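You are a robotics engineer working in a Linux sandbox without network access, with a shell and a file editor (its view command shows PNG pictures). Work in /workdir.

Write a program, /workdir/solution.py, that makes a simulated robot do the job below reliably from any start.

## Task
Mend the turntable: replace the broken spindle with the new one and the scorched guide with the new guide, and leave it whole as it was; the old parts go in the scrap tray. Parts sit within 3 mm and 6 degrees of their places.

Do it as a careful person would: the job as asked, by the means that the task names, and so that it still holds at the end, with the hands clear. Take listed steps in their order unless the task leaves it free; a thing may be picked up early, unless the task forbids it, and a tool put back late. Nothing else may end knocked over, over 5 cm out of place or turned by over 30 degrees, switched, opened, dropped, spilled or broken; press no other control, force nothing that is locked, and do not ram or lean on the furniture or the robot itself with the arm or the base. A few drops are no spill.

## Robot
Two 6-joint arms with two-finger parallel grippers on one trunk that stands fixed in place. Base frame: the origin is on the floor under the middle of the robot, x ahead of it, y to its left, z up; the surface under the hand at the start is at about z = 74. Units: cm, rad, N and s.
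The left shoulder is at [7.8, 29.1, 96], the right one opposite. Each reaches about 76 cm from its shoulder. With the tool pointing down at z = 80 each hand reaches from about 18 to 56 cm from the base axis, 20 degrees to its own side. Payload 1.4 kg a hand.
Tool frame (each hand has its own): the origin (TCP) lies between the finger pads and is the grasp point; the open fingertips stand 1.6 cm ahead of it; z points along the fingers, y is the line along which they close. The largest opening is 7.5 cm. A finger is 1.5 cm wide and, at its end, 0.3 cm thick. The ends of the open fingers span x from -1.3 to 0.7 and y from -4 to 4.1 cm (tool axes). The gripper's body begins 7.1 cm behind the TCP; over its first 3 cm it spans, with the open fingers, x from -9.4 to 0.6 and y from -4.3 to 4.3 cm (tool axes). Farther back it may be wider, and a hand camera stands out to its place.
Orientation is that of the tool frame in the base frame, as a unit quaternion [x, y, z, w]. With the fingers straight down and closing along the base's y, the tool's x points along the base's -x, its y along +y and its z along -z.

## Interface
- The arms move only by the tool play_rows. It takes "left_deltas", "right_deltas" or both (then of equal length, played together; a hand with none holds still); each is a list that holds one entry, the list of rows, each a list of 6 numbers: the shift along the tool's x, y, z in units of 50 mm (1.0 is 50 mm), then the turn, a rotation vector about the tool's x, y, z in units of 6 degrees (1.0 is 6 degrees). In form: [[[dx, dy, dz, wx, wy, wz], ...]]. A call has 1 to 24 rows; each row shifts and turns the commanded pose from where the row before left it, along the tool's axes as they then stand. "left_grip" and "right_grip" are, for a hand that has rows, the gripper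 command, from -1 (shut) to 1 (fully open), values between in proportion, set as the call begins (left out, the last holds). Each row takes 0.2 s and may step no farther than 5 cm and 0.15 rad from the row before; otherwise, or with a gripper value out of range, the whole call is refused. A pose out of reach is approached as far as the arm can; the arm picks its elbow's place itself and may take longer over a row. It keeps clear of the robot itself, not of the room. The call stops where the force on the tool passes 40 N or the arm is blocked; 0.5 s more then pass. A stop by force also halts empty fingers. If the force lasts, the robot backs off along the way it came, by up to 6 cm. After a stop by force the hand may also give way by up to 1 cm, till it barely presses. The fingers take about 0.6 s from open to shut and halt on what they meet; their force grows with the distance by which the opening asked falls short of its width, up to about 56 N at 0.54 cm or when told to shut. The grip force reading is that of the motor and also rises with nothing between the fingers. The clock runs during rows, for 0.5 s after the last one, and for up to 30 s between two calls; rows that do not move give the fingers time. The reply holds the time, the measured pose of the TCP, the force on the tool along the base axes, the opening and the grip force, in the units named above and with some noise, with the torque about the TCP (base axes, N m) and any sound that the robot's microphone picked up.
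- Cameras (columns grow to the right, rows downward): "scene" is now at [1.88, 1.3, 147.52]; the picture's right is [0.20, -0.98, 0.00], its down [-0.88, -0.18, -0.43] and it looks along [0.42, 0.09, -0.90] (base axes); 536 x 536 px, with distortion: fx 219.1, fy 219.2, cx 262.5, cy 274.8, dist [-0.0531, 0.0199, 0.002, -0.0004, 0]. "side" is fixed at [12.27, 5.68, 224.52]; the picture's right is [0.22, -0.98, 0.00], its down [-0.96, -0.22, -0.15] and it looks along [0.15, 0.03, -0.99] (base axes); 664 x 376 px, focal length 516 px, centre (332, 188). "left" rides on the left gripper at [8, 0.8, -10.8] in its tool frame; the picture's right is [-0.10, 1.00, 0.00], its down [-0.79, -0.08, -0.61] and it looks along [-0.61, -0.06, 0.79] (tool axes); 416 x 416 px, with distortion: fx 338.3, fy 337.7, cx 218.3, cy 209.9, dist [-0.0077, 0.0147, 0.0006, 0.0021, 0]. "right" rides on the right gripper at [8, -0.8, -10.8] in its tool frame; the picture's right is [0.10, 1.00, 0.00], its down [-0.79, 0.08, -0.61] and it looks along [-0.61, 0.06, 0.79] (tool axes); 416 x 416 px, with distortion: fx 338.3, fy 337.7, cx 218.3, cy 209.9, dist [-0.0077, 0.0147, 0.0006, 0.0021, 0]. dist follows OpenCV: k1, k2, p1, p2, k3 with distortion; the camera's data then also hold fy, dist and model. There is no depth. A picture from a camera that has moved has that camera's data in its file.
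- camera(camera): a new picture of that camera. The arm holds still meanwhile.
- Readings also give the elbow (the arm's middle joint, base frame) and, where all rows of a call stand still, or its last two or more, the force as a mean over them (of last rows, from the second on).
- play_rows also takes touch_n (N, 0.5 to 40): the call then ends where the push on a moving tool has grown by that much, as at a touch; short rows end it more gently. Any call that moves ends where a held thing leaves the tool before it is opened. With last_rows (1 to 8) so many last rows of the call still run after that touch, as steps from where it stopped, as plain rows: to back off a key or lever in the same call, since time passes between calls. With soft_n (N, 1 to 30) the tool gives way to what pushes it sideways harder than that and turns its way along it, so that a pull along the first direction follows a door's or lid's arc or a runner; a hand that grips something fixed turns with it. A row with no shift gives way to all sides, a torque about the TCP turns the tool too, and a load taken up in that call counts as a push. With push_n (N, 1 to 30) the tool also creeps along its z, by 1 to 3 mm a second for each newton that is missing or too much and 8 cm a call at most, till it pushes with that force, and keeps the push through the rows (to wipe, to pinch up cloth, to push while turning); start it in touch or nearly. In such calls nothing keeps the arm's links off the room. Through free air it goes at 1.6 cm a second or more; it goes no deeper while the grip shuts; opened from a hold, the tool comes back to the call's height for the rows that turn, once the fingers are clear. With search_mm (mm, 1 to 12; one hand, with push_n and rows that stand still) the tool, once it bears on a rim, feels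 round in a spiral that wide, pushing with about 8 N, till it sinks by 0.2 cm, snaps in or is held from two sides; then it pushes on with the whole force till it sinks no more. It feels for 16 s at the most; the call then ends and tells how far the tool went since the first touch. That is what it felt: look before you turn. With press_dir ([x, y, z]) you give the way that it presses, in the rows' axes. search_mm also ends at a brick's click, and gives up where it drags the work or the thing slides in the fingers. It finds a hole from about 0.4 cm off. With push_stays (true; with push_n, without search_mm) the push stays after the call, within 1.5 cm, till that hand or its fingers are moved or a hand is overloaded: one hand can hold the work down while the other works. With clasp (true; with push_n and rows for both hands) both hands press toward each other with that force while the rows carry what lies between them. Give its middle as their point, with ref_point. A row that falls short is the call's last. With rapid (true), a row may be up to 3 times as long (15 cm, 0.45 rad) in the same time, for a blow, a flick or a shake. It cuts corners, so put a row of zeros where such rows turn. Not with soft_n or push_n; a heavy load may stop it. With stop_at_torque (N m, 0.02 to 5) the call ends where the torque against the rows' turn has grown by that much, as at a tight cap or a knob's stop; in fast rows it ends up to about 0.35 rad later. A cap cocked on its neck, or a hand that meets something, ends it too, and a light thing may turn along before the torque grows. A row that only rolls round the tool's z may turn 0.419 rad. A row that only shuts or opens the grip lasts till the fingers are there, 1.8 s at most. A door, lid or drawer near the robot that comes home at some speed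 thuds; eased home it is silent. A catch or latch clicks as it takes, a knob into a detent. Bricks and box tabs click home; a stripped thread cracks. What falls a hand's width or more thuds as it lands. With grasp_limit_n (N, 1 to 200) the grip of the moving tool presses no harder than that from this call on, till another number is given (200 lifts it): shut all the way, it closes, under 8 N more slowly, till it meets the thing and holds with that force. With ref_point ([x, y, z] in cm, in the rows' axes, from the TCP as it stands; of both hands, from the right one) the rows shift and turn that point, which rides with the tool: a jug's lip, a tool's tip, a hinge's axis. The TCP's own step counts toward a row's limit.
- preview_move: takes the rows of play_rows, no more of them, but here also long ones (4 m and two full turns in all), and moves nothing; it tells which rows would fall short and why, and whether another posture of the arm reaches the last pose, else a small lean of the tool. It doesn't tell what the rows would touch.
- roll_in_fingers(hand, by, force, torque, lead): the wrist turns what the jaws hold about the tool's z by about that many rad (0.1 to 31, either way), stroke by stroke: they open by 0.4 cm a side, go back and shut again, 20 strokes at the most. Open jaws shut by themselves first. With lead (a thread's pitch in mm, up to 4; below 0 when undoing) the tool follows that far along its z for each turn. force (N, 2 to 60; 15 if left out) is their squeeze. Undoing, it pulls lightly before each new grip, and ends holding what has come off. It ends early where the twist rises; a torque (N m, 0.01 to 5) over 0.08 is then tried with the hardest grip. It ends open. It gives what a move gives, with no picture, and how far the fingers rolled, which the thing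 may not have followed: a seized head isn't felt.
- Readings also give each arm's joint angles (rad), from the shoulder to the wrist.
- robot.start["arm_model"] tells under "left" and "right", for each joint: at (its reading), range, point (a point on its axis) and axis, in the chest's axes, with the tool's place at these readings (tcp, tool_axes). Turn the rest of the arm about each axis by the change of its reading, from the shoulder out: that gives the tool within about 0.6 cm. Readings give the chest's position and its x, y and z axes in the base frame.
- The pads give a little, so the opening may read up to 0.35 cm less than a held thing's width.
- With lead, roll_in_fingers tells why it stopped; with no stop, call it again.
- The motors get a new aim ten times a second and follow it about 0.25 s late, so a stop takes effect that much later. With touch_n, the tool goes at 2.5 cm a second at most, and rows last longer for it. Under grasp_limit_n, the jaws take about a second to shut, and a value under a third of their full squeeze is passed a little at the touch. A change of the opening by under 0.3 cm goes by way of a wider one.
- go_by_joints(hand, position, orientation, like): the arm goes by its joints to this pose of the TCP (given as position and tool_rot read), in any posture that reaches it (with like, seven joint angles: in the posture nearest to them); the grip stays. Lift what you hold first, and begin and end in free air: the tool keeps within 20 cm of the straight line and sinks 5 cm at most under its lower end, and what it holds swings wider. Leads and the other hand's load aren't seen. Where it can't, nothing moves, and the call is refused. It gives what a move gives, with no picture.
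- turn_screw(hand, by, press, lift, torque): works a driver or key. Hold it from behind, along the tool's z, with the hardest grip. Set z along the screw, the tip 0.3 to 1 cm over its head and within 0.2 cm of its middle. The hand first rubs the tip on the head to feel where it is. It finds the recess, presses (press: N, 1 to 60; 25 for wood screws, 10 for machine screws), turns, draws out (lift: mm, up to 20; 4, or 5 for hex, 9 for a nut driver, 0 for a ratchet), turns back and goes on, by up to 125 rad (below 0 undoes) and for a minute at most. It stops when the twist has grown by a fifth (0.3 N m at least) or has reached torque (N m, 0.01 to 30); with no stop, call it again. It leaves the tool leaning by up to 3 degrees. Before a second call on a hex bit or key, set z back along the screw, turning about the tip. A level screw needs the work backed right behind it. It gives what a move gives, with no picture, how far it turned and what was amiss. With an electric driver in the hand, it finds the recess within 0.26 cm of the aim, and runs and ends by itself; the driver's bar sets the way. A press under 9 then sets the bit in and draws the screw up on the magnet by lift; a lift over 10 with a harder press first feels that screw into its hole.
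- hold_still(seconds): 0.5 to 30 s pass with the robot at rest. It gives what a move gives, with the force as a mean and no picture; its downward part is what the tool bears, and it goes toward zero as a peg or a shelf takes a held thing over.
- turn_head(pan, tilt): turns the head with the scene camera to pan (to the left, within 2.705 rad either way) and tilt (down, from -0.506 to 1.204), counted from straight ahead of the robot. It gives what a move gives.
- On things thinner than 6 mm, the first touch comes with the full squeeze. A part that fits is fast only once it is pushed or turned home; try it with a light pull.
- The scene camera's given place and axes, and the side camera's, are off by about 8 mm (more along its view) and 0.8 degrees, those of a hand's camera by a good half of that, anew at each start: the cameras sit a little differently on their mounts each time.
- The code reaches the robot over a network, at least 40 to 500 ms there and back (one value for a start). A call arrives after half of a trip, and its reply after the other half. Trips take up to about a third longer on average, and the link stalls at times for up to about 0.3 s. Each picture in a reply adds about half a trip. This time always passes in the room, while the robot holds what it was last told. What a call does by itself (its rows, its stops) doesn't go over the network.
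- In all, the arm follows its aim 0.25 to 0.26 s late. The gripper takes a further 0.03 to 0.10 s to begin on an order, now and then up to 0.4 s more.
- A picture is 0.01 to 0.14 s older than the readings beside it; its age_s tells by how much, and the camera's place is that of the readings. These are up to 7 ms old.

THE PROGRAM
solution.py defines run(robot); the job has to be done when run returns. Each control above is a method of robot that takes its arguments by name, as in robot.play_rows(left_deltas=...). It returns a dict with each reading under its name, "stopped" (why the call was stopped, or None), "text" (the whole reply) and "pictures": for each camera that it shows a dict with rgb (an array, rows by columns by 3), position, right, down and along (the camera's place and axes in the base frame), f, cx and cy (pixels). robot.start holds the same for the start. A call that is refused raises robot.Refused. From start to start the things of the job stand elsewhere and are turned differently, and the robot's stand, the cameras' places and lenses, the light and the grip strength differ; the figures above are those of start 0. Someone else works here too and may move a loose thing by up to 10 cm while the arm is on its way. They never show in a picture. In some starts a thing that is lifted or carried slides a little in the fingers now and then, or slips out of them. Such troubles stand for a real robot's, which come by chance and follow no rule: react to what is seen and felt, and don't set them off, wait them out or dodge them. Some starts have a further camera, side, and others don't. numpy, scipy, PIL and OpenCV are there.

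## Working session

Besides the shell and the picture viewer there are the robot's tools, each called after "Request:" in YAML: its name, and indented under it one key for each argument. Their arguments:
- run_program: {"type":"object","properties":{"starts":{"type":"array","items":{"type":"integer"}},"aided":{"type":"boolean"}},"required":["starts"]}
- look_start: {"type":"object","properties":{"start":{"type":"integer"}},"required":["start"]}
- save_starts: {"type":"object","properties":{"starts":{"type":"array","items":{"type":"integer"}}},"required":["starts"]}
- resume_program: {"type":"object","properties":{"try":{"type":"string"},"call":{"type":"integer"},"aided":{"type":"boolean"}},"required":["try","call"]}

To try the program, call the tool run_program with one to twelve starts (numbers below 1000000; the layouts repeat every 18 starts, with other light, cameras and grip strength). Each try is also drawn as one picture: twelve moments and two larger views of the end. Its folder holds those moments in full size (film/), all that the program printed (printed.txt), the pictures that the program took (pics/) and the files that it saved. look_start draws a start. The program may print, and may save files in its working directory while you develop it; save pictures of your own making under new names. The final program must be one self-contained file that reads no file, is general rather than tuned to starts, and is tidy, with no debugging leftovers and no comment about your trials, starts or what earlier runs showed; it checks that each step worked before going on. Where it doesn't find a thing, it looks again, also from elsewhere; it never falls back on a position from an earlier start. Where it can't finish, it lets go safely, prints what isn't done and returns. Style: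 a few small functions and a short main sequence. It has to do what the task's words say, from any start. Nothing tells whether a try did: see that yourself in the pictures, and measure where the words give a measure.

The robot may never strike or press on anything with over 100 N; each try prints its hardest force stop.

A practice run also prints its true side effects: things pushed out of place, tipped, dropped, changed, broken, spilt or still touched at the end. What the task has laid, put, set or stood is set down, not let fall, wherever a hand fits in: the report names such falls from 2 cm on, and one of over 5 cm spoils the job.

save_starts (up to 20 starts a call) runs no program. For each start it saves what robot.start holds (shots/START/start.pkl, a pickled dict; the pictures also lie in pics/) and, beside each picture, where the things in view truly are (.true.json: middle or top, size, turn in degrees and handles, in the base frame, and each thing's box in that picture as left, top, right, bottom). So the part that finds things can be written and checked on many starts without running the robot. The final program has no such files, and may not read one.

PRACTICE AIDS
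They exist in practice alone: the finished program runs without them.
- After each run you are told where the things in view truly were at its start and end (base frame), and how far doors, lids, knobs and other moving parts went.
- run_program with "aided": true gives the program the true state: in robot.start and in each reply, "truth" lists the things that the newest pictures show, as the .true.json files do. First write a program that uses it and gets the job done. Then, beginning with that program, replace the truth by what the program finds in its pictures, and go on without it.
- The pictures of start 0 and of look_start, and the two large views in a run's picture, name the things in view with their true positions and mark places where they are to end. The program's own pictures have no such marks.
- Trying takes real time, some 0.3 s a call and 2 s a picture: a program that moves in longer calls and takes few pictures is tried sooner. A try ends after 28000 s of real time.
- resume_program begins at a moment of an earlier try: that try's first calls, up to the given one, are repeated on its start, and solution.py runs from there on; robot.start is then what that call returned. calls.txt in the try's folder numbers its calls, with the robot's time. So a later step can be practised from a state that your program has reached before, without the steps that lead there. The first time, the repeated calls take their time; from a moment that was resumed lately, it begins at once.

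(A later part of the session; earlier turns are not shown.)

Request:
run_program:
  starts: [126,128,142,143,144,145,146,147,148,149,150,154]
  aided: true

```text
start 126: the program ran to its end; ended at 610 s after 292 calls; force stops 0; side effects: none; picture: runs/052_start126/film.png
truly, at the start (base frame, cm): new guide middle [32.1, 41.1, 74.7], turned -68.0 degrees; glass platter middle [38.0, 8.0, 81.1], turned -90.0 degrees; new spindle middle [25.0, -9.6, 75.4], turned 23.0 degrees; scrap top [44.5, -24.0, 74.4], turned -90.0 degrees; drilled block middle [26.5, -17.0, 74.8], turned -90.0 degrees; first new guide wheel middle [35.2, 33.7, 74.7], turned to 0.0 degrees (shut 0.0, open 360.0); scrap tray middle [44.5, -24.0, 75.5], turned -90.0 degrees
truly, at the end (base frame, cm): new guide middle [38.0, 7.9, 79.2], turned -40.0 degrees; glass platter middle [38.0, 8.0, 81.1], turned -92.0 degrees; new spindle middle [38.0, 7.8, 79.0], turned -90.0 degrees; broken spindle middle [45.3, -24.3, 75.8], turned -92.0 degrees; scorched guide middle [44.9, -23.9, 75.1], turned -45.0 degrees; scrap top [44.5, -24.0, 74.4], turned -90.0 degrees; third scorched guide wheel middle [37.2, -25.9, 75.1], turned to -1.5 degrees (shut 0.0, open 360.0); scrap tray middle [44.5, -24.0, 75.5], turned -90.0 degrees; first scorched guide wheel middle [50.6, -29.5, 75.1], turned to 3.3 degrees (shut 0.0, open 360.0); drilled block middle [26.5, -17.0, 74.8], turned -90.0 degrees; second scorched guide wheel middle [47.0, -16.2, 75.1], turned to 1.1 degrees (shut 0.0, open 360.0)
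truly, parts that move: first new guide wheel turns from 0 (shut) to 360 (open) degrees: 0 at the start, 0 to 0.7 on the way, 0.7 at the end; third new guide wheel turns from 0 (shut) to 360 (open) degrees: -0 at the start, -2.8 to -0 on the way, -2.8 at the end; second new guide wheel turns from 0 (shut) to 360 (open) degrees: -0 at the start, -0 to 1.8 on the way, 1.8 at the end; third scorched guide wheel turns from 0 (shut) to 360 (open) degrees: -1.6 at the start, -1.6 to -0.6 on the way, -1.5 at the end; first scorched guide wheel turns from 0 (shut) to 360 (open) degrees: 3.3 at the start, 3.3 to 3.3 on the way, 3.3 at the end; second scorched guide wheel turns from 0 (shut) to 360 (open) degrees: -2.3 at the start, -2.3 to 2 on the way, 1.1 at the end

start 128: the program ran to its end; ended at 699 s after 338 calls; force stops 0; side effects: none; picture: runs/052_start128/film.png
truly, at the start (base frame, cm): new guide middle [41.8, 36.5, 74.7], turned -67.0 degrees; glass platter middle [48.0, 3.0, 81.1], turned -90.0 degrees; new spindle middle [34.4, -19.7, 75.4], turned -156.0 degrees; scrap top [54.5, -29.0, 74.4], turned -90.0 degrees; drilled block middle [38.1, -22.5, 74.8], turned -89.0 degrees; first new guide wheel middle [44.9, 29.2, 74.7], turned to 0.0 degrees (shut 0.0, open 360.0); scrap tray middle [54.5, -29.0, 75.5], turned -90.0 degrees
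truly, at the end (base frame, cm): new guide middle [48.0, 3.1, 79.2], turned -39.0 degrees; glass platter middle [48.0, 3.0, 81.1], turned -88.0 degrees; new spindle middle [48.0, 2.8, 79.0], turned -90.0 degrees; broken spindle middle [55.0, -29.0, 75.8], turned -89.0 degrees; scorched guide middle [54.9, -29.0, 75.1], turned -45.0 degrees; scrap top [54.5, -29.0, 74.4], turned -90.0 degrees; third scorched guide wheel middle [47.2, -31.0, 75.1], turned to 3.3 degrees (shut 0.0, open 360.0); drilled block middle [38.1, -22.5, 74.8], turned -89.0 degrees; scrap tray middle [54.5, -29.0, 75.5], turned -90.0 degrees; first scorched guide wheel middle [60.5, -34.7, 75.1], turned to -9.9 degrees (shut 0.0, open 360.0); second scorched guide wheel middle [57.0, -21.3, 75.1], turned to -16.5 degrees (shut 0.0, open 360.0)
truly, parts that move: first new guide wheel turns from 0 (shut) to 360 (open) degrees: 0 at the start, -0.1 to 1 on the way, 1 at the end; third new guide wheel turns from 0 (shut) to 360 (open) degrees: -0 at the start, -0 to 0.4 on the way, 0.4 at the end; second new guide wheel turns from 0 (shut) to 360 (open) degrees: -0 at the start, -1.9 to -0 on the way, -0.9 at the end; third scorched guide wheel turns from 0 (shut) to 360 (open) degrees: 2 at the start, 1.3 to 3.3 on the way, 3.3 at the end; first scorched guide wheel turns from 0 (shut) to 360 (open) degrees: -10.8 at the start, -10.8 to -9.9 on the way, -9.9 at the end; second scorched guide wheel turns from 0 (shut) to 360 (open) degrees: -8 at the start, -16.5 to -8 on the way, -16.5 at the end

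start 142: the program ran to its end; ended at 629 s after 292 calls; force stops 0; side effects: none; picture: runs/052_start142/film.png
truly, at the start (base frame, cm): new guide middle [31.8, 44.0, 74.7], turned -80.0 degrees; glass platter middle [38.0, 13.0, 81.1], turned -90.0 degrees; new spindle middle [25.3, -18.6, 75.4], turned 167.0 degrees; scorched guide middle [38.0, 13.0, 79.2], turned -40.0 degrees; scrap top [44.5, -19.0, 74.4], turned -90.0 degrees; first new guide wheel middle [33.3, 36.1, 74.7], turned to 0.0 degrees (shut 0.0, open 360.0); drilled block middle [28.1, -14.9, 74.8], turned -100.0 degrees; scrap tray middle [44.5, -19.0, 75.5], turned -90.0 degrees; second new guide wheel middle [37.9, 49.1, 74.7], turned to -0.0 degrees (shut 0.0, open 360.0); leaflet middle [68.6, 10.3, 87.3], turned -93.0 degrees
truly, at the end (base frame, cm): new guide middle [37.9, 13.0, 79.2], turned -40.0 degrees; glass platter middle [37.8, 13.0, 81.1], turned -90.0 degrees; new spindle middle [38.0, 12.8, 79.0], turned -90.0 degrees; broken spindle middle [44.9, -19.2, 75.8], turned -90.0 degrees; scorched guide middle [44.9, -19.1, 75.1], turned -44.0 degrees; scrap top [44.5, -19.0, 74.4], turned -90.0 degrees; third scorched guide wheel middle [37.2, -21.3, 75.1], turned to -13.6 degrees (shut 0.0, open 360.0); first scorched guide wheel middle [50.6, -24.7, 75.1], turned to -24.5 degrees (shut 0.0, open 360.0); scrap tray middle [44.5, -19.0, 75.5], turned -90.0 degrees; drilled block middle [28.1, -14.9, 74.8], turned -100.0 degrees; second scorched guide wheel middle [46.8, -11.3, 75.1], turned to -57.1 degrees (shut 0.0, open 360.0)
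truly, parts that move: first new guide wheel turns from 0 (shut) to 360 (open) degrees: 0 at the start, 0 to 1 on the way, 1 at the end; second new guide wheel turns from 0 (shut) to 360 (open) degrees: -0 at the start, -0 to 1.5 on the way, 1.5 at the end; third new guide wheel turns from 0 (shut) to 360 (open) degrees: -0 at the start, -1.8 to -0 on the way, -1.8 at the end; third scorched guide wheel turns from 0 (shut) to 360 (open) degrees: -14.6 at the start, -15.7 to -11.4 on the way, -13.6 at the end; second scorched guide wheel turns from 0 (shut) to 360 (open) degrees: 0.1 at the start, -57.1 to 0.1 on the way, -57.1 at the end; first scorched guide wheel turns from 0 (shut) to 360 (open) degrees: 2.5 at the start, -24.5 to 2.5 on the way, -24.5 at the end

start 143: the program ran to its end; ended at 519 s after 284 calls; force stops 0; side effects: none; picture: runs/052_start143/film.png
truly, at the start (base frame, cm): new guide middle [36.5, 46.1, 74.7], turned -64.0 degrees; glass platter middle [43.0, 13.0, 81.1], turned -90.0 degrees; new spindle middle [29.5, -10.4, 75.4], turned -122.0 degrees; scorched guide middle [43.0, 13.0, 79.2], turned -40.0 degrees; scrap top [49.5, -19.0, 74.4], turned -90.0 degrees; drilled block middle [28.6, -14.9, 74.8], turned -85.0 degrees; first new guide wheel middle [39.9, 38.9, 74.7], turned to -0.0 degrees (shut 0.0, open 360.0); scrap tray middle [49.5, -19.0, 75.5], turned -90.0 degrees; leaflet middle [73.9, 24.5, 87.3], turned -74.0 degrees
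truly, at the end (base frame, cm): new guide middle [42.9, 13.1, 79.2], turned -40.0 degrees; glass platter middle [42.8, 13.0, 81.1], turned -89.0 degrees; new spindle middle [43.0, 12.8, 79.0], turned -90.0 degrees; broken spindle middle [50.3, -18.3, 75.8], turned -88.0 degrees; scorched guide middle [50.1, -18.5, 75.1], turned -45.0 degrees; scrap top [49.5, -19.0, 74.4], turned -90.0 degrees; drilled block middle [28.6, -14.9, 74.8], turned -85.0 degrees; scrap tray middle [49.5, -19.0, 75.5], turned -90.0 degrees; first scorched guide wheel middle [55.8, -24.2, 75.1], turned to 1.5 degrees (shut 0.0, open 360.0); second scorched guide wheel middle [52.2, -10.8, 75.1], turned to -2.7 degrees (shut 0.0, open 360.0)
truly, parts that move: first new guide wheel turns from 0 (shut) to 360 (open) degrees: -0 at the start, -0.3 to 3.6 on the way, 3.6 at the end; third new guide wheel turns from 0 (shut) to 360 (open) degrees: -0 at the start, -0 to 1.9 on the way, 1.9 at the end; second new guide wheel turns from 0 (shut) to 360 (open) degrees: -0 at the start, -2.5 to -0 on the way, -2.5 at the end; third scorched guide wheel turns from 0 (shut) to 360 (open) degrees: -20.9 at the start, -22.6 to -20.9 on the way, -22.6 at the end; first scorched guide wheel turns from 0 (shut) to 360 (open) degrees: 1.5 at the start, 1.5 to 1.5 on the way, 1.5 at the end; second scorched guide wheel turns from 0 (shut) to 360 (open) degrees: -0.5 at the start, -2.9 to 1.8 on the way, -2.7 at the end

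start 144: the program ran to its end; ended at 666 s after 328 calls; force stops 0; side effects: none; picture: runs/052_start144/film.png
truly, at the start (base frame, cm): new guide middle [32.1, 41.1, 74.7], turned -68.0 degrees; glass platter middle [38.0, 8.0, 81.1], turned -90.0 degrees; new spindle middle [25.0, -9.6, 75.4], turned 23.0 degrees; scorched guide middle [38.0, 8.0, 79.2], turned -40.0 degrees; scrap top [44.5, -24.0, 74.4], turned -90.0 degrees; drilled block middle [26.5, -17.0, 74.8], turned -90.0 degrees; first new guide wheel middle [35.2, 33.7, 74.7], turned to 0.0 degrees (shut 0.0, open 360.0); scrap tray middle [44.5, -24.0, 75.5], turned -90.0 degrees
truly, at the end (base frame, cm): new guide middle [37.9, 7.9, 79.2], turned -40.0 degrees; glass platter middle [38.0, 8.0, 81.1], turned -92.0 degrees; new spindle middle [38.0, 7.8, 79.0], turned -89.0 degrees; broken spindle middle [45.3, -24.6, 75.8], turned -92.0 degrees; scorched guide middle [45.1, -24.0, 75.1], turned -45.0 degrees; scrap top [44.5, -24.0, 74.4], turned -90.0 degrees; third scorched guide wheel middle [37.4, -26.1, 75.1], turned to 1.8 degrees (shut 0.0, open 360.0); scrap tray middle [44.5, -24.0, 75.5], turned -90.0 degrees; first scorched guide wheel middle [50.8, -29.6, 75.1], turned to -40.7 degrees (shut 0.0, open 360.0); drilled block middle [26.5, -17.0, 74.8], turned -90.0 degrees; second scorched guide wheel middle [47.2, -16.3, 75.1], turned to 10.1 degrees (shut 0.0, open 360.0)
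truly, parts that move: first new guide wheel turns from 0 (shut) to 360 (open) degrees: 0 at the start, 0 to 0.9 on the way, 0.9 at the end; third new guide wheel turns from 0 (shut) to 360 (open) degrees: -0 at the start, -0 to 1.7 on the way, 1.6 at the end; second new guide wheel turns from 0 (shut) to 360 (open) degrees: -0 at the start, -1.5 to -0 on the way, -1.5 at the end; third scorched guide wheel turns from 0 (shut) to 360 (open) degrees: 7.8 at the start, 1.2 to 9.3 on the way, 1.8 at the end; first scorched guide wheel turns from 0 (shut) to 360 (open) degrees: -0.9 at the start, -43.4 to -0.9 on the way, -40.7 at the end; second scorched guide wheel turns from 0 (shut) to 360 (open) degrees: -4.1 at the start, -4.1 to 40.2 on the way, 10.1 at the end
scorched guide: it is not between the fingers; trying again

start 145: the program ran to its end; ended at 569 s after 293 calls; force stops 0; side effects: none; picture: runs/052_start145/film.png
truly, at the start (base frame, cm): new guide middle [35.4, 44.6, 74.7], turned -94.0 degrees; glass platter middle [38.0, 13.0, 81.1], turned -90.0 degrees; new spindle middle [25.9, -21.1, 75.4], turned -16.0 degrees; scrap top [44.5, -19.0, 74.4], turned -90.0 degrees; drilled block middle [26.5, -12.0, 74.8], turned -90.0 degrees; first new guide wheel middle [34.8, 36.7, 74.7], turned to -0.0 degrees (shut 0.0, open 360.0); scrap tray middle [44.5, -19.0, 75.5], turned -90.0 degrees; second new guide wheel middle [42.6, 48.1, 74.7], turned to -0.0 degrees (shut 0.0, open 360.0); leaflet middle [74.4, 15.3, 87.3], turned -91.0 degrees
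truly, at the end (base frame, cm): new guide middle [37.9, 12.9, 79.2], turned -40.0 degrees; glass platter middle [37.9, 12.8, 81.1], turned -90.0 degrees; new spindle middle [38.0, 12.8, 79.0], turned -90.0 degrees; broken spindle middle [44.9, -19.1, 75.8], turned -89.0 degrees; scorched guide middle [44.6, -19.0, 75.1], turned -45.0 degrees; scrap top [44.5, -19.0, 74.4], turned -90.0 degrees; third scorched guide wheel middle [36.9, -21.1, 75.1], turned to -32.1 degrees (shut 0.0, open 360.0); first scorched guide wheel middle [50.3, -24.6, 75.1], turned to 8.7 degrees (shut 0.0, open 360.0); scrap tray middle [44.5, -19.0, 75.5], turned -90.0 degrees; drilled block middle [26.5, -12.0, 74.8], turned -90.0 degrees
truly, parts that move: first new guide wheel turns from 0 (shut) to 360 (open) degrees: -0 at the start, -3 to -0 on the way, -1.7 at the end; second new guide wheel turns from 0 (shut) to 360 (open) degrees: -0 at the start, -1.6 to -0 on the way, -1.6 at the end; third new guide wheel turns from 0 (shut) to 360 (open) degrees: -0 at the start, -0 to 0.2 on the way, 0.2 at the end; third scorched guide wheel turns from 0 (shut) to 360 (open) degrees: -31.8 at the start, -32.6 to -31.8 on the way, -32.1 at the end; second scorched guide wheel turns from 0 (shut) to 360 (open) degrees: 12.7 at the start, 10.6 to 12.7 on the way, 10.6 at the end; first scorched guide wheel turns from 0 (shut) to 360 (open) degrees: 6.3 at the start, 6.3 to 9 on the way, 8.7 at the end

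start 146: the program ran to its end; ended at 566 s after 311 calls; force stops 0; side effects: none; picture: runs/052_start146/film.png
truly, at the start (base frame, cm): new guide middle [41.9, 36.5, 74.7], turned -67.0 degrees; glass platter middle [48.0, 3.0, 81.1], turned -90.0 degrees; new spindle middle [34.4, -19.8, 75.4], turned -156.0 degrees; scorched guide middle [48.0, 3.0, 79.2], turned -40.0 degrees; scrap top [54.5, -29.0, 74.4], turned -90.0 degrees; drilled block middle [38.1, -22.5, 74.8], turned -89.0 degrees; first new guide wheel middle [45.0, 29.1, 74.7], turned to 0.0 degrees (shut 0.0, open 360.0); scrap tray middle [54.5, -29.0, 75.5], turned -90.0 degrees
truly, at the end (base frame, cm): new guide middle [48.0, 3.0, 79.2], turned -40.0 degrees; glass platter middle [47.9, 3.0, 81.1], turned -90.0 degrees; broken spindle middle [55.2, -28.7, 75.8], turned -89.0 degrees; scorched guide middle [54.8, -28.7, 75.1], turned -45.0 degrees; scrap top [54.5, -29.0, 74.4], turned -90.0 degrees; third scorched guide wheel middle [47.1, -30.8, 75.1], turned to 18.1 degrees (shut 0.0, open 360.0); drilled block middle [38.1, -22.5, 74.8], turned -89.0 degrees; scrap tray middle [54.5, -29.0, 75.5], turned -90.0 degrees; first scorched guide wheel middle [60.5, -34.4, 75.1], turned to -0.0 degrees (shut 0.0, open 360.0); second scorched guide wheel middle [56.8, -21.0, 75.1], turned to -34.5 degrees (shut 0.0, open 360.0)
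truly, parts that move: first new guide wheel turns from 0 (shut) to 360 (open) degrees: 0 at the start, -0.1 to 0.2 on the way, 0.2 at the end; third new guide wheel turns from 0 (shut) to 360 (open) degrees: -0 at the start, -0 to 2.5 on the way, 2.5 at the end; second new guide wheel turns from 0 (shut) to 360 (open) degrees: -0 at the start, -3.8 to -0 on the way, -3.2 at the end; third scorched guide wheel turns from 0 (shut) to 360 (open) degrees: 20 at the start, 17.9 to 20 on the way, 18.1 at the end; first scorched guide wheel turns from 0 (shut) to 360 (open) degrees: 1.2 at the start, -0 to 3.2 on the way, -0 at the end; second scorched guide wheel turns from 0 (shut) to 360 (open) degrees: -24.3 at the start, -34.5 to -24.3 on the way, -34.5 at the end

start 147: the program ran to its end; ended at 805 s after 372 calls; force stops 0; side effects: none; picture: runs/052_start147/film.png
truly, at the start (base frame, cm): new guide middle [42.5, 36.9, 74.7], turned -68.0 degrees; glass platter middle [43.0, 3.0, 81.1], turned -90.0 degrees; new spindle middle [28.1, -14.2, 75.4], turned -11.0 degrees; scorched guide middle [43.0, 3.0, 79.2], turned -40.0 degrees; scrap top [49.5, -29.0, 74.4], turned -90.0 degrees; drilled block middle [31.5, -22.0, 74.8], turned -90.0 degrees; scrap tray middle [49.5, -29.0, 75.5], turned -90.0 degrees; first new guide wheel middle [45.5, 29.4, 74.7], turned to -0.0 degrees (shut 0.0, open 360.0)
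truly, at the end (base frame, cm): new guide middle [43.0, 3.0, 79.2], turned -39.0 degrees; glass platter middle [42.9, 3.0, 81.1], turned -89.0 degrees; new spindle middle [43.0, 2.8, 79.0], turned -90.0 degrees; broken spindle middle [50.9, -29.4, 75.8], turned -91.0 degrees; scorched guide middle [49.7, -28.7, 75.1], turned -45.0 degrees; scrap top [49.5, -29.0, 74.4], turned -90.0 degrees; third scorched guide wheel middle [42.0, -30.9, 75.1], turned to -12.5 degrees (shut 0.0, open 360.0); drilled block middle [31.5, -22.0, 74.8], turned -90.0 degrees; scrap tray middle [49.5, -29.0, 75.5], turned -90.0 degrees; first scorched guide wheel middle [55.4, -34.4, 75.1], turned to -1.5 degrees (shut 0.0, open 360.0); second scorched guide wheel middle [51.7, -21.0, 75.1], turned to 24.3 degrees (shut 0.0, open 360.0)
truly, parts that move: first new guide wheel turns from 0 (shut) to 360 (open) degrees: -0 at the start, -0.1 to 1.3 on the way, 1.3 at the end; third new guide wheel turns from 0 (shut) to 360 (open) degrees: -0 at the start, -0 to 0.9 on the way, 0.9 at the end; second new guide wheel turns from 0 (shut) to 360 (open) degrees: -0 at the start, -3.2 to -0 on the way, -3.2 at the end; third scorched guide wheel turns from 0 (shut) to 360 (open) degrees: -14.3 at the start, -14.3 to -11.2 on the way, -12.5 at the end; first scorched guide wheel turns from 0 (shut) to 360 (open) degrees: -1.5 at the start, -1.5 to -1.5 on the way, -1.5 at the end; second scorched guide wheel turns from 0 (shut) to 360 (open) degrees: 23 at the start, 23 to 26.9 on the way, 24.3 at the end

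start 148: the program ran to its end; ended at 638 s after 364 calls; force stops 0; side effects: none; picture: runs/052_start148/film.png
truly, at the start (base frame, cm): new guide middle [52.1, 22.5, 74.7], turned -71.0 degrees; glass platter middle [48.0, -7.0, 81.1], turned -90.0 degrees; new spindle middle [31.6, -26.2, 75.4], turned -121.0 degrees; scrap top [54.5, -39.0, 74.4], turned -90.0 degrees; drilled block middle [36.5, -32.0, 74.8], turned -90.0 degrees; third new guide wheel middle [44.2, 24.1, 74.7], turned to -0.0 degrees (shut 0.0, open 360.0); scrap tray middle [54.5, -39.0, 75.5], turned -90.0 degrees; first new guide wheel middle [54.6, 14.9, 74.7], turned to -0.0 degrees (shut 0.0, open 360.0)
truly, at the end (base frame, cm): new guide middle [47.9, -7.1, 79.2], turned -160.0 degrees; glass platter middle [48.1, -6.9, 81.1], turned -90.0 degrees; new spindle middle [48.0, -7.2, 79.0], turned -90.0 degrees; broken spindle middle [55.3, -39.0, 75.8], turned -92.0 degrees; scorched guide middle [55.0, -38.7, 75.1], turned -50.0 degrees; scrap top [54.5, -39.0, 74.4], turned -90.0 degrees; drilled block middle [36.5, -32.0, 74.8], turned -90.0 degrees; third scorched guide wheel middle [47.1, -40.1, 75.1], turned to 24.5 degrees (shut 0.0, open 360.0); scrap tray middle [54.5, -39.0, 75.5], turned -90.0 degrees; second scorched guide wheel middle [57.8, -31.2, 75.1], turned to 9.5 degrees (shut 0.0, open 360.0); first scorched guide wheel middle [60.1, -44.9, 75.1], turned to 164.8 degrees (shut 0.0, open 360.0)
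truly, parts that move: third new guide wheel turns from 0 (shut) to 360 (open) degrees: -0 at the start, -2.4 to -0 on the way, -2.2 at the end; first new guide wheel turns from 0 (shut) to 360 (open) degrees: -0 at the start, -0 to 8.3 on the way, 8.3 at the end; second new guide wheel turns from 0 (shut) to 360 (open) degrees: -0 at the start, -8.3 to -0 on the way, -8.3 at the end; third scorched guide wheel turns from 0 (shut) to 360 (open) degrees: 15.9 at the start, 15.9 to 24.5 on the way, 24.5 at the end; second scorched guide wheel turns from 0 (shut) to 360 (open) degrees: -15 at the start, -15 to 13.1 on the way, 9.5 at the end; first scorched guide wheel turns from 0 (shut) to 360 (open) degrees: 2 at the start, 2 to 164.8 on the way, 164.8 at the end
new guide: its way is blocked; trying again

start 149: the program ran to its end; ended at 727 s after 350 calls; force stops 0; side effects: none; picture: runs/052_start149/film.png
truly, at the start (base frame, cm): new guide middle [36.1, 29.0, 74.7], turned -84.0 degrees; glass platter middle [33.0, -2.0, 81.1], turned -90.0 degrees; new spindle middle [21.3, -32.5, 75.4], turned 146.0 degrees; scorched guide middle [33.0, -2.0, 79.2], turned -40.0 degrees; scrap top [39.5, -34.0, 74.4], turned -90.0 degrees; drilled block middle [21.5, -27.0, 74.8], turned -90.0 degrees; scrap tray middle [39.5, -34.0, 75.5], turned -90.0 degrees; first new guide wheel middle [36.9, 21.1, 74.7], turned to 0.0 degrees (shut 0.0, open 360.0); leaflet middle [66.4, 1.4, 87.3], turned -84.0 degrees
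truly, at the end (base frame, cm): new guide middle [36.1, 29.0, 74.7], turned -84.0 degrees; glass platter middle [36.9, 50.5, 75.2], turned -29.0 degrees; new spindle middle [27.6, -11.3, 80.8], turned 19.0 degrees; broken spindle middle [40.5, -34.1, 75.8], turned -92.0 degrees; scorched guide middle [33.0, -2.0, 79.2], turned -40.0 degrees; scrap top [39.5, -34.0, 74.4], turned -90.0 degrees; second new guide wheel middle [42.6, 33.8, 74.7], turned to -0.0 degrees (shut 0.0, open 360.0); drilled block middle [21.5, -27.0, 74.8], turned -90.0 degrees; scrap tray middle [39.5, -34.0, 75.5], turned -90.0 degrees
truly, parts that move: first new guide wheel turns from 0 (shut) to 360 (open) degrees: 0 at the start, 0 to 0 on the way, 0 at the end; third new guide wheel turns from 0 (shut) to 360 (open) degrees: -0 at the start, -0 to -0 on the way, -0 at the end; second new guide wheel turns from 0 (shut) to 360 (open) degrees: -0 at the start, -0 to -0 on the way, -0 at the end; third scorched guide wheel turns from 0 (shut) to 360 (open) degrees: -3.3 at the start, -3.3 to -3 on the way, -3 at the end; second scorched guide wheel turns from 0 (shut) to 360 (open) degrees: -1.8 at the start, -1.8 to -1.5 on the way, -1.5 at the end; first scorched guide wheel turns from 0 (shut) to 360 (open) degrees: -3.4 at the start, -3.9 to -3.4 on the way, -3.9 at the end
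new spindle: it does not go home; trying again
new spindle: it is not between the fingers; trying again
EXC GiveUp('no hand can take the new spindle')

start 150: the program ran to its end; ended at 532 s after 286 calls; force stops 0; side effects: none; picture: runs/052_start150/film.png
truly, at the start (base frame, cm): new guide middle [44.3, 31.7, 74.7], turned -80.0 degrees; glass platter middle [43.0, -2.0, 81.1], turned -90.0 degrees; new spindle middle [24.8, -23.4, 75.4], turned 97.0 degrees; scrap top [49.5, -34.0, 74.4], turned -90.0 degrees; drilled block middle [31.5, -27.0, 74.8], turned -90.0 degrees; scrap tray middle [49.5, -34.0, 75.5], turned -90.0 degrees; first new guide wheel middle [45.7, 23.8, 74.7], turned to 0.0 degrees (shut 0.0, open 360.0)
truly, at the end (base frame, cm): new guide middle [43.0, -2.0, 79.2], turned -40.0 degrees; glass platter middle [42.9, -2.0, 81.1], turned -89.0 degrees; new spindle middle [43.0, -2.2, 79.0], turned -91.0 degrees; broken spindle middle [50.5, -34.1, 75.8], turned -91.0 degrees; scorched guide middle [50.4, -33.7, 75.1], turned -45.0 degrees; scrap top [49.5, -34.0, 74.4], turned -90.0 degrees; third scorched guide wheel middle [42.6, -35.8, 75.1], turned to 3.8 degrees (shut 0.0, open 360.0); drilled block middle [31.5, -27.0, 74.8], turned -90.0 degrees; scrap tray middle [49.5, -34.0, 75.5], turned -90.0 degrees; first scorched guide wheel middle [56.0, -39.4, 75.1], turned to 2.0 degrees (shut 0.0, open 360.0); second scorched guide wheel middle [52.4, -26.0, 75.1], turned to -5.4 degrees (shut 0.0, open 360.0)
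truly, parts that move: first new guide wheel turns from 0 (shut) to 360 (open) degrees: 0 at the start, -1.4 to 0 on the way, -0.9 at the end; third new guide wheel turns from 0 (shut) to 360 (open) degrees: -0 at the start, -0 to 1.7 on the way, 1.7 at the end; second new guide wheel turns from 0 (shut) to 360 (open) degrees: -0 at the start, -1.5 to -0 on the way, -1.5 at the end; third scorched guide wheel turns from 0 (shut) to 360 (open) degrees: 3 at the start, 3 to 3.8 on the way, 3.8 at the end; first scorched guide wheel turns from 0 (shut) to 360 (open) degrees: 2 at the start, 2 to 2 on the way, 2 at the end; second scorched guide wheel turns from 0 (shut) to 360 (open) degrees: -8.6 at the start, -9.9 to -5.4 on the way, -5.4 at the end

start 154: the program ran to its end; ended at 1075 s after 584 calls; force stops 0; side effects: none; picture: runs/052_start154/film.png
truly, at the start (base frame, cm): new guide middle [46.1, 42.0, 74.7], turned -66.0 degrees; glass platter middle [48.0, 13.0, 81.1], turned -90.0 degrees; new spindle middle [31.5, -14.1, 75.2], turned -95.0 degrees; scrap top [54.5, -19.0, 74.4], turned -90.0 degrees; drilled block middle [36.2, -15.4, 74.8], turned -92.0 degrees; first new guide wheel middle [49.4, 34.7, 74.7], turned to 0.0 degrees (shut 0.0, open 360.0); scrap tray middle [54.5, -19.0, 75.5], turned -90.0 degrees
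truly, at the end (base frame, cm): new guide middle [47.9, 12.9, 79.2], turned -39.0 degrees; glass platter middle [47.9, 12.9, 81.1], turned -90.0 degrees; new spindle middle [48.0, 12.8, 79.0], turned -90.0 degrees; broken spindle middle [55.4, -19.0, 75.8], turned -89.0 degrees; scorched guide middle [55.2, -18.8, 75.1], turned -46.0 degrees; scrap top [54.5, -19.0, 74.4], turned -90.0 degrees; third scorched guide wheel middle [47.5, -20.8, 75.1], turned to -34.0 degrees (shut 0.0, open 360.0); drilled block middle [36.2, -15.4, 74.8], turned -92.0 degrees; scrap tray middle [54.5, -19.0, 75.5], turned -90.0 degrees; first scorched guide wheel middle [60.8, -24.5, 75.1], turned to 2.6 degrees (shut 0.0, open 360.0); second scorched guide wheel middle [57.4, -11.1, 75.1], turned to 42.8 degrees (shut 0.0, open 360.0)
truly, parts that move: first new guide wheel turns from 0 (shut) to 360 (open) degrees: 0 at the start, -10.5 to 2 on the way, -7.8 at the end; third new guide wheel turns from 0 (shut) to 360 (open) degrees: -0 at the start, -0 to 15.4 on the way, 9 at the end; second new guide wheel turns from 0 (shut) to 360 (open) degrees: -0 at the start, -1 to 3.6 on the way, 0.8 at the end; third scorched guide wheel turns from 0 (shut) to 360 (open) degrees: -32.8 at the start, -34 to -32.8 on the way, -34 at the end; first scorched guide wheel turns from 0 (shut) to 360 (open) degrees: -2.9 at the start, -2.9 to 2.6 on the way, 2.6 at the end; second scorched guide wheel turns from 0 (shut) to 360 (open) degrees: 43.9 at the start, 42.6 to 46.6 on the way, 42.8 at the end
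new spindle: its way is blocked; trying again
```

```bash
cd /workdir && grep -n "=====\|>>\|trying\|EXC\|SNAP\|snap" runs/052_start149/dbg.txt | cut -c1-170 | head -90; cat dev/rec.py | head -90
```

```text
1:===== survey 0
26:===== set_platter_aside 40
46:===== find_old_guide 70
50:===== replace_spindle 73
198:>> new spindle: it does not go home; trying again
214:>> new spindle: it is not between the fingers; trying again
275:    b.stage=i;dprint('=====',steps[i].__name__,len(r.log)-1);steps[i]()
293:>> EXC GiveUp('no hand can take the new spindle')

import pickle, time
np.set_printoptions(precision=2, suppress=True, linewidth=190)
import builtins
_out=open('dbg.txt','w')
def dprint(*a): builtins.print(*a,file=_out,flush=True)
def print(*a): builtins.print(*a);dprint('>>',*a)
SNAP=globals().get('SNAP')
BENCH=[]
def plain(v): return isinstance(v,(np.ndarray,float,int,bool,str,np.generic,type(None))) or type(v) in (tuple,list) and all(map(plain,v))
def objects(b):
    O={'bench':b,'belief':b.belief}
    for a in (b.left,b.right):
        O[a.side]=a
        for k,v in vars(a).items():
            if isinstance(v,Unknown): O[a.side+k]=v
    for t in b.things: O[t.name]=t
    return O
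def snapshot(b):
    return pickle.dumps({n:{k:(('arm',v.side) if isinstance(v,Arm) else v) for k,v in vars(o).items() if (plain(v) or isinstance(v,Arm)) and k not in ('balls','solids','rests')} for n,o in objects(b).items()})
def restore(b):
    if not SNAP: return False
    import base64,zlib
    D=pickle.loads(zlib.decompress(base64.b64decode(SNAP)))
    for n,o in objects(b).items():
        for k,v in D.get(n,{}).items():
            if n=='belief':
                cur=getattr(o,k);cur[tuple(slice(0,m) for m in v.shape)]=v
            else: setattr(o,k,getattr(b,v[1]) if type(v) is tuple and len(v)==2 and isinstance(v[0],str) and v[0]=='arm' else v)
    return True
_binit=Bench.__init__
def binit(self,r): _binit(self,r);BENCH.append(self)
Bench.__init__=binit
class Rec:
    def __init__(s,r):
        s._r=r;s.start=dict(r.start);s.log=[('start',{},s.start)];s.Refused=r.Refused;s.last=r.start;s.truth={};s.note(r.start);s.snaps={};s.n0=globals().get('CALL0',0)
        if s.start['t']>1:
            if not SNAP:
                for h in ('left','right'): s.start.update(r.go_by_joints(hand=h,position=s.start[h+'_position'],orientation=s.start[h+'_tool_rot']));s.n0+=1
            s.start['pictures']={h:r.camera(camera=h)['pictures'][h] for h in ('left','right')};s.n0+=2
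        s.log+=[('none',{},{})]*s.n0
    def note(s,o): s.truth.update({t['name']:t for t in o.get('truth',[])})
    def snap(s):
        if BENCH: s.snaps[len(s.log)-1]=snapshot(BENCH[0])
    def __getattr__(s,n):
        def f(**k):
            o=getattr(s._r,n)(**k);s.log.append((n,k,o));s.last=o;s.note(o);return o
        return f
    def save(s):
        s.snap();pickle.dump(s.log,open('log.pkl','wb'));pickle.dump(s.snaps,open('snaps.pkl','wb'))
    def tr(s,*names):
        for t in s.last.get('truth',[]):
            if t['name'] in names: dprint('    TRUE',t['name'],t['centre'],'yaw',t['yaw'],'tilt',t['tilt'],t['foot_top_z'])
def run(robot):
    r=Rec(robot)
    try: main(r)
    except Exception as e:
        import traceback;dprint(traceback.format_exc());print('EXC',repr(e)[:200])
    finally: r.save()
DBG={'n':0,'obs':[]}
def pstr(P): return '%s yaw %.1f tilt %.1f'%(P[:3,3],np.degrees(yaw(P)),np.degrees(tilt(P)))
_measure,_observe,_look,_move=measure,observe,Arm.look,Arm.move
def measure(*a):
    out=_measure(*a);DBG['m']=out;return out
def observe(picture,thing,shape,free):
    ok=_observe(picture,thing,shape,free);fit,(sl,prior,ch,post)=DBG['m'];E=shape(inv(fit.pose)[:3,3]);usual=shape==getattr(thing,'shape',shape)
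    DBG['obs'].append(dict(n=picture.n,name=thing.name,ok=ok,fit=fit.pose,share=fit.share,cam=picture.camera.pose,pose=thing.pose,prior=prior,change=ch,pts=E.points,free=np.packbits(free>.5),usual=usual))
    tr={t['name']:t for t in picture.truth}.get(thing.name)
    b=BENCH[0];rel='rel %s'%apply(inv(b.base.pose),thing.point) if thing is not b.base and norm(thing.point-b.base.point)<9 else ''
    if thing.name!='fingers' and (usual or ok): dprint('   pic',picture.n,picture.camera.holder.side[0],thing.name,('OK' if ok else 'NO')+'*'*(not usual),'%.2f/%d chi %.0f'%(fit.share,fit.count,ch@inv(prior)@ch),pstr(thing.pose),rel,'TRUE %s %s %s'%(tr['centre'],tr['yaw'],tr['tilt']) if tr else '')
    return ok
def look_(self):
    p=_look(self);p.n=len(self.robot.log)-1;p.truth=self.robot.last.get('truth',[]);self.robot.last['cam']=self.camera.pose;self.robot.last['mount']=self.camera.local;self.robot.last['opening']=self.opening;self.robot.log[0][2]['obs']=DBG['obs'];return p
def move_(self,*g,**k):
    self.robot.snap();ok=_move(self,*g,**k);e=to_twist(self.pose@inv(g[-1]));o=self.robot.last
    dprint('#%d t%.0f'%(len(self.robot.log)-1,o['t']),self.side[0],'to',g[-1][:3,3].round(1),'err',self.pose[:3,3]-g[-1][:3,3],np.degrees(e[3:]).round(1),'trim %.0f'%(abs(self.trim).max()*1e3),'Fz',o[self.side+'_contact_force'][2],'w',self.opening,k.get('press',''),'' if ok else 'STOP %s'%self.robot.log[-2][2].get('stopped'),o.get('heard') or '',*[l for l in o['text'].split('\n') if 'leant' in l])
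    return ok
Arm.look,Arm.move=look_,move_
if 'Job' in globals():
    _mis,_sig=Job.misfits,Finder.sighting
    def mis(self):
        o=_mis(self);T=self.left.robot.truth;dprint('>> MISFIT',np.array(o),[T[n]['centre'] for n in ('glass platter','new guide') if n in T]);return o
    def sig(self,p,t):
        o=_sig(self,p,t);f=DBG['m'][0];dprint('   sight',p.n,t.name,'%.2f/%d'%(f.share,f.count),'NONE' if o is None else pstr(inv(self.base.pose)@o));return o
    Job.misfits,Finder.sighting=mis,sig
```

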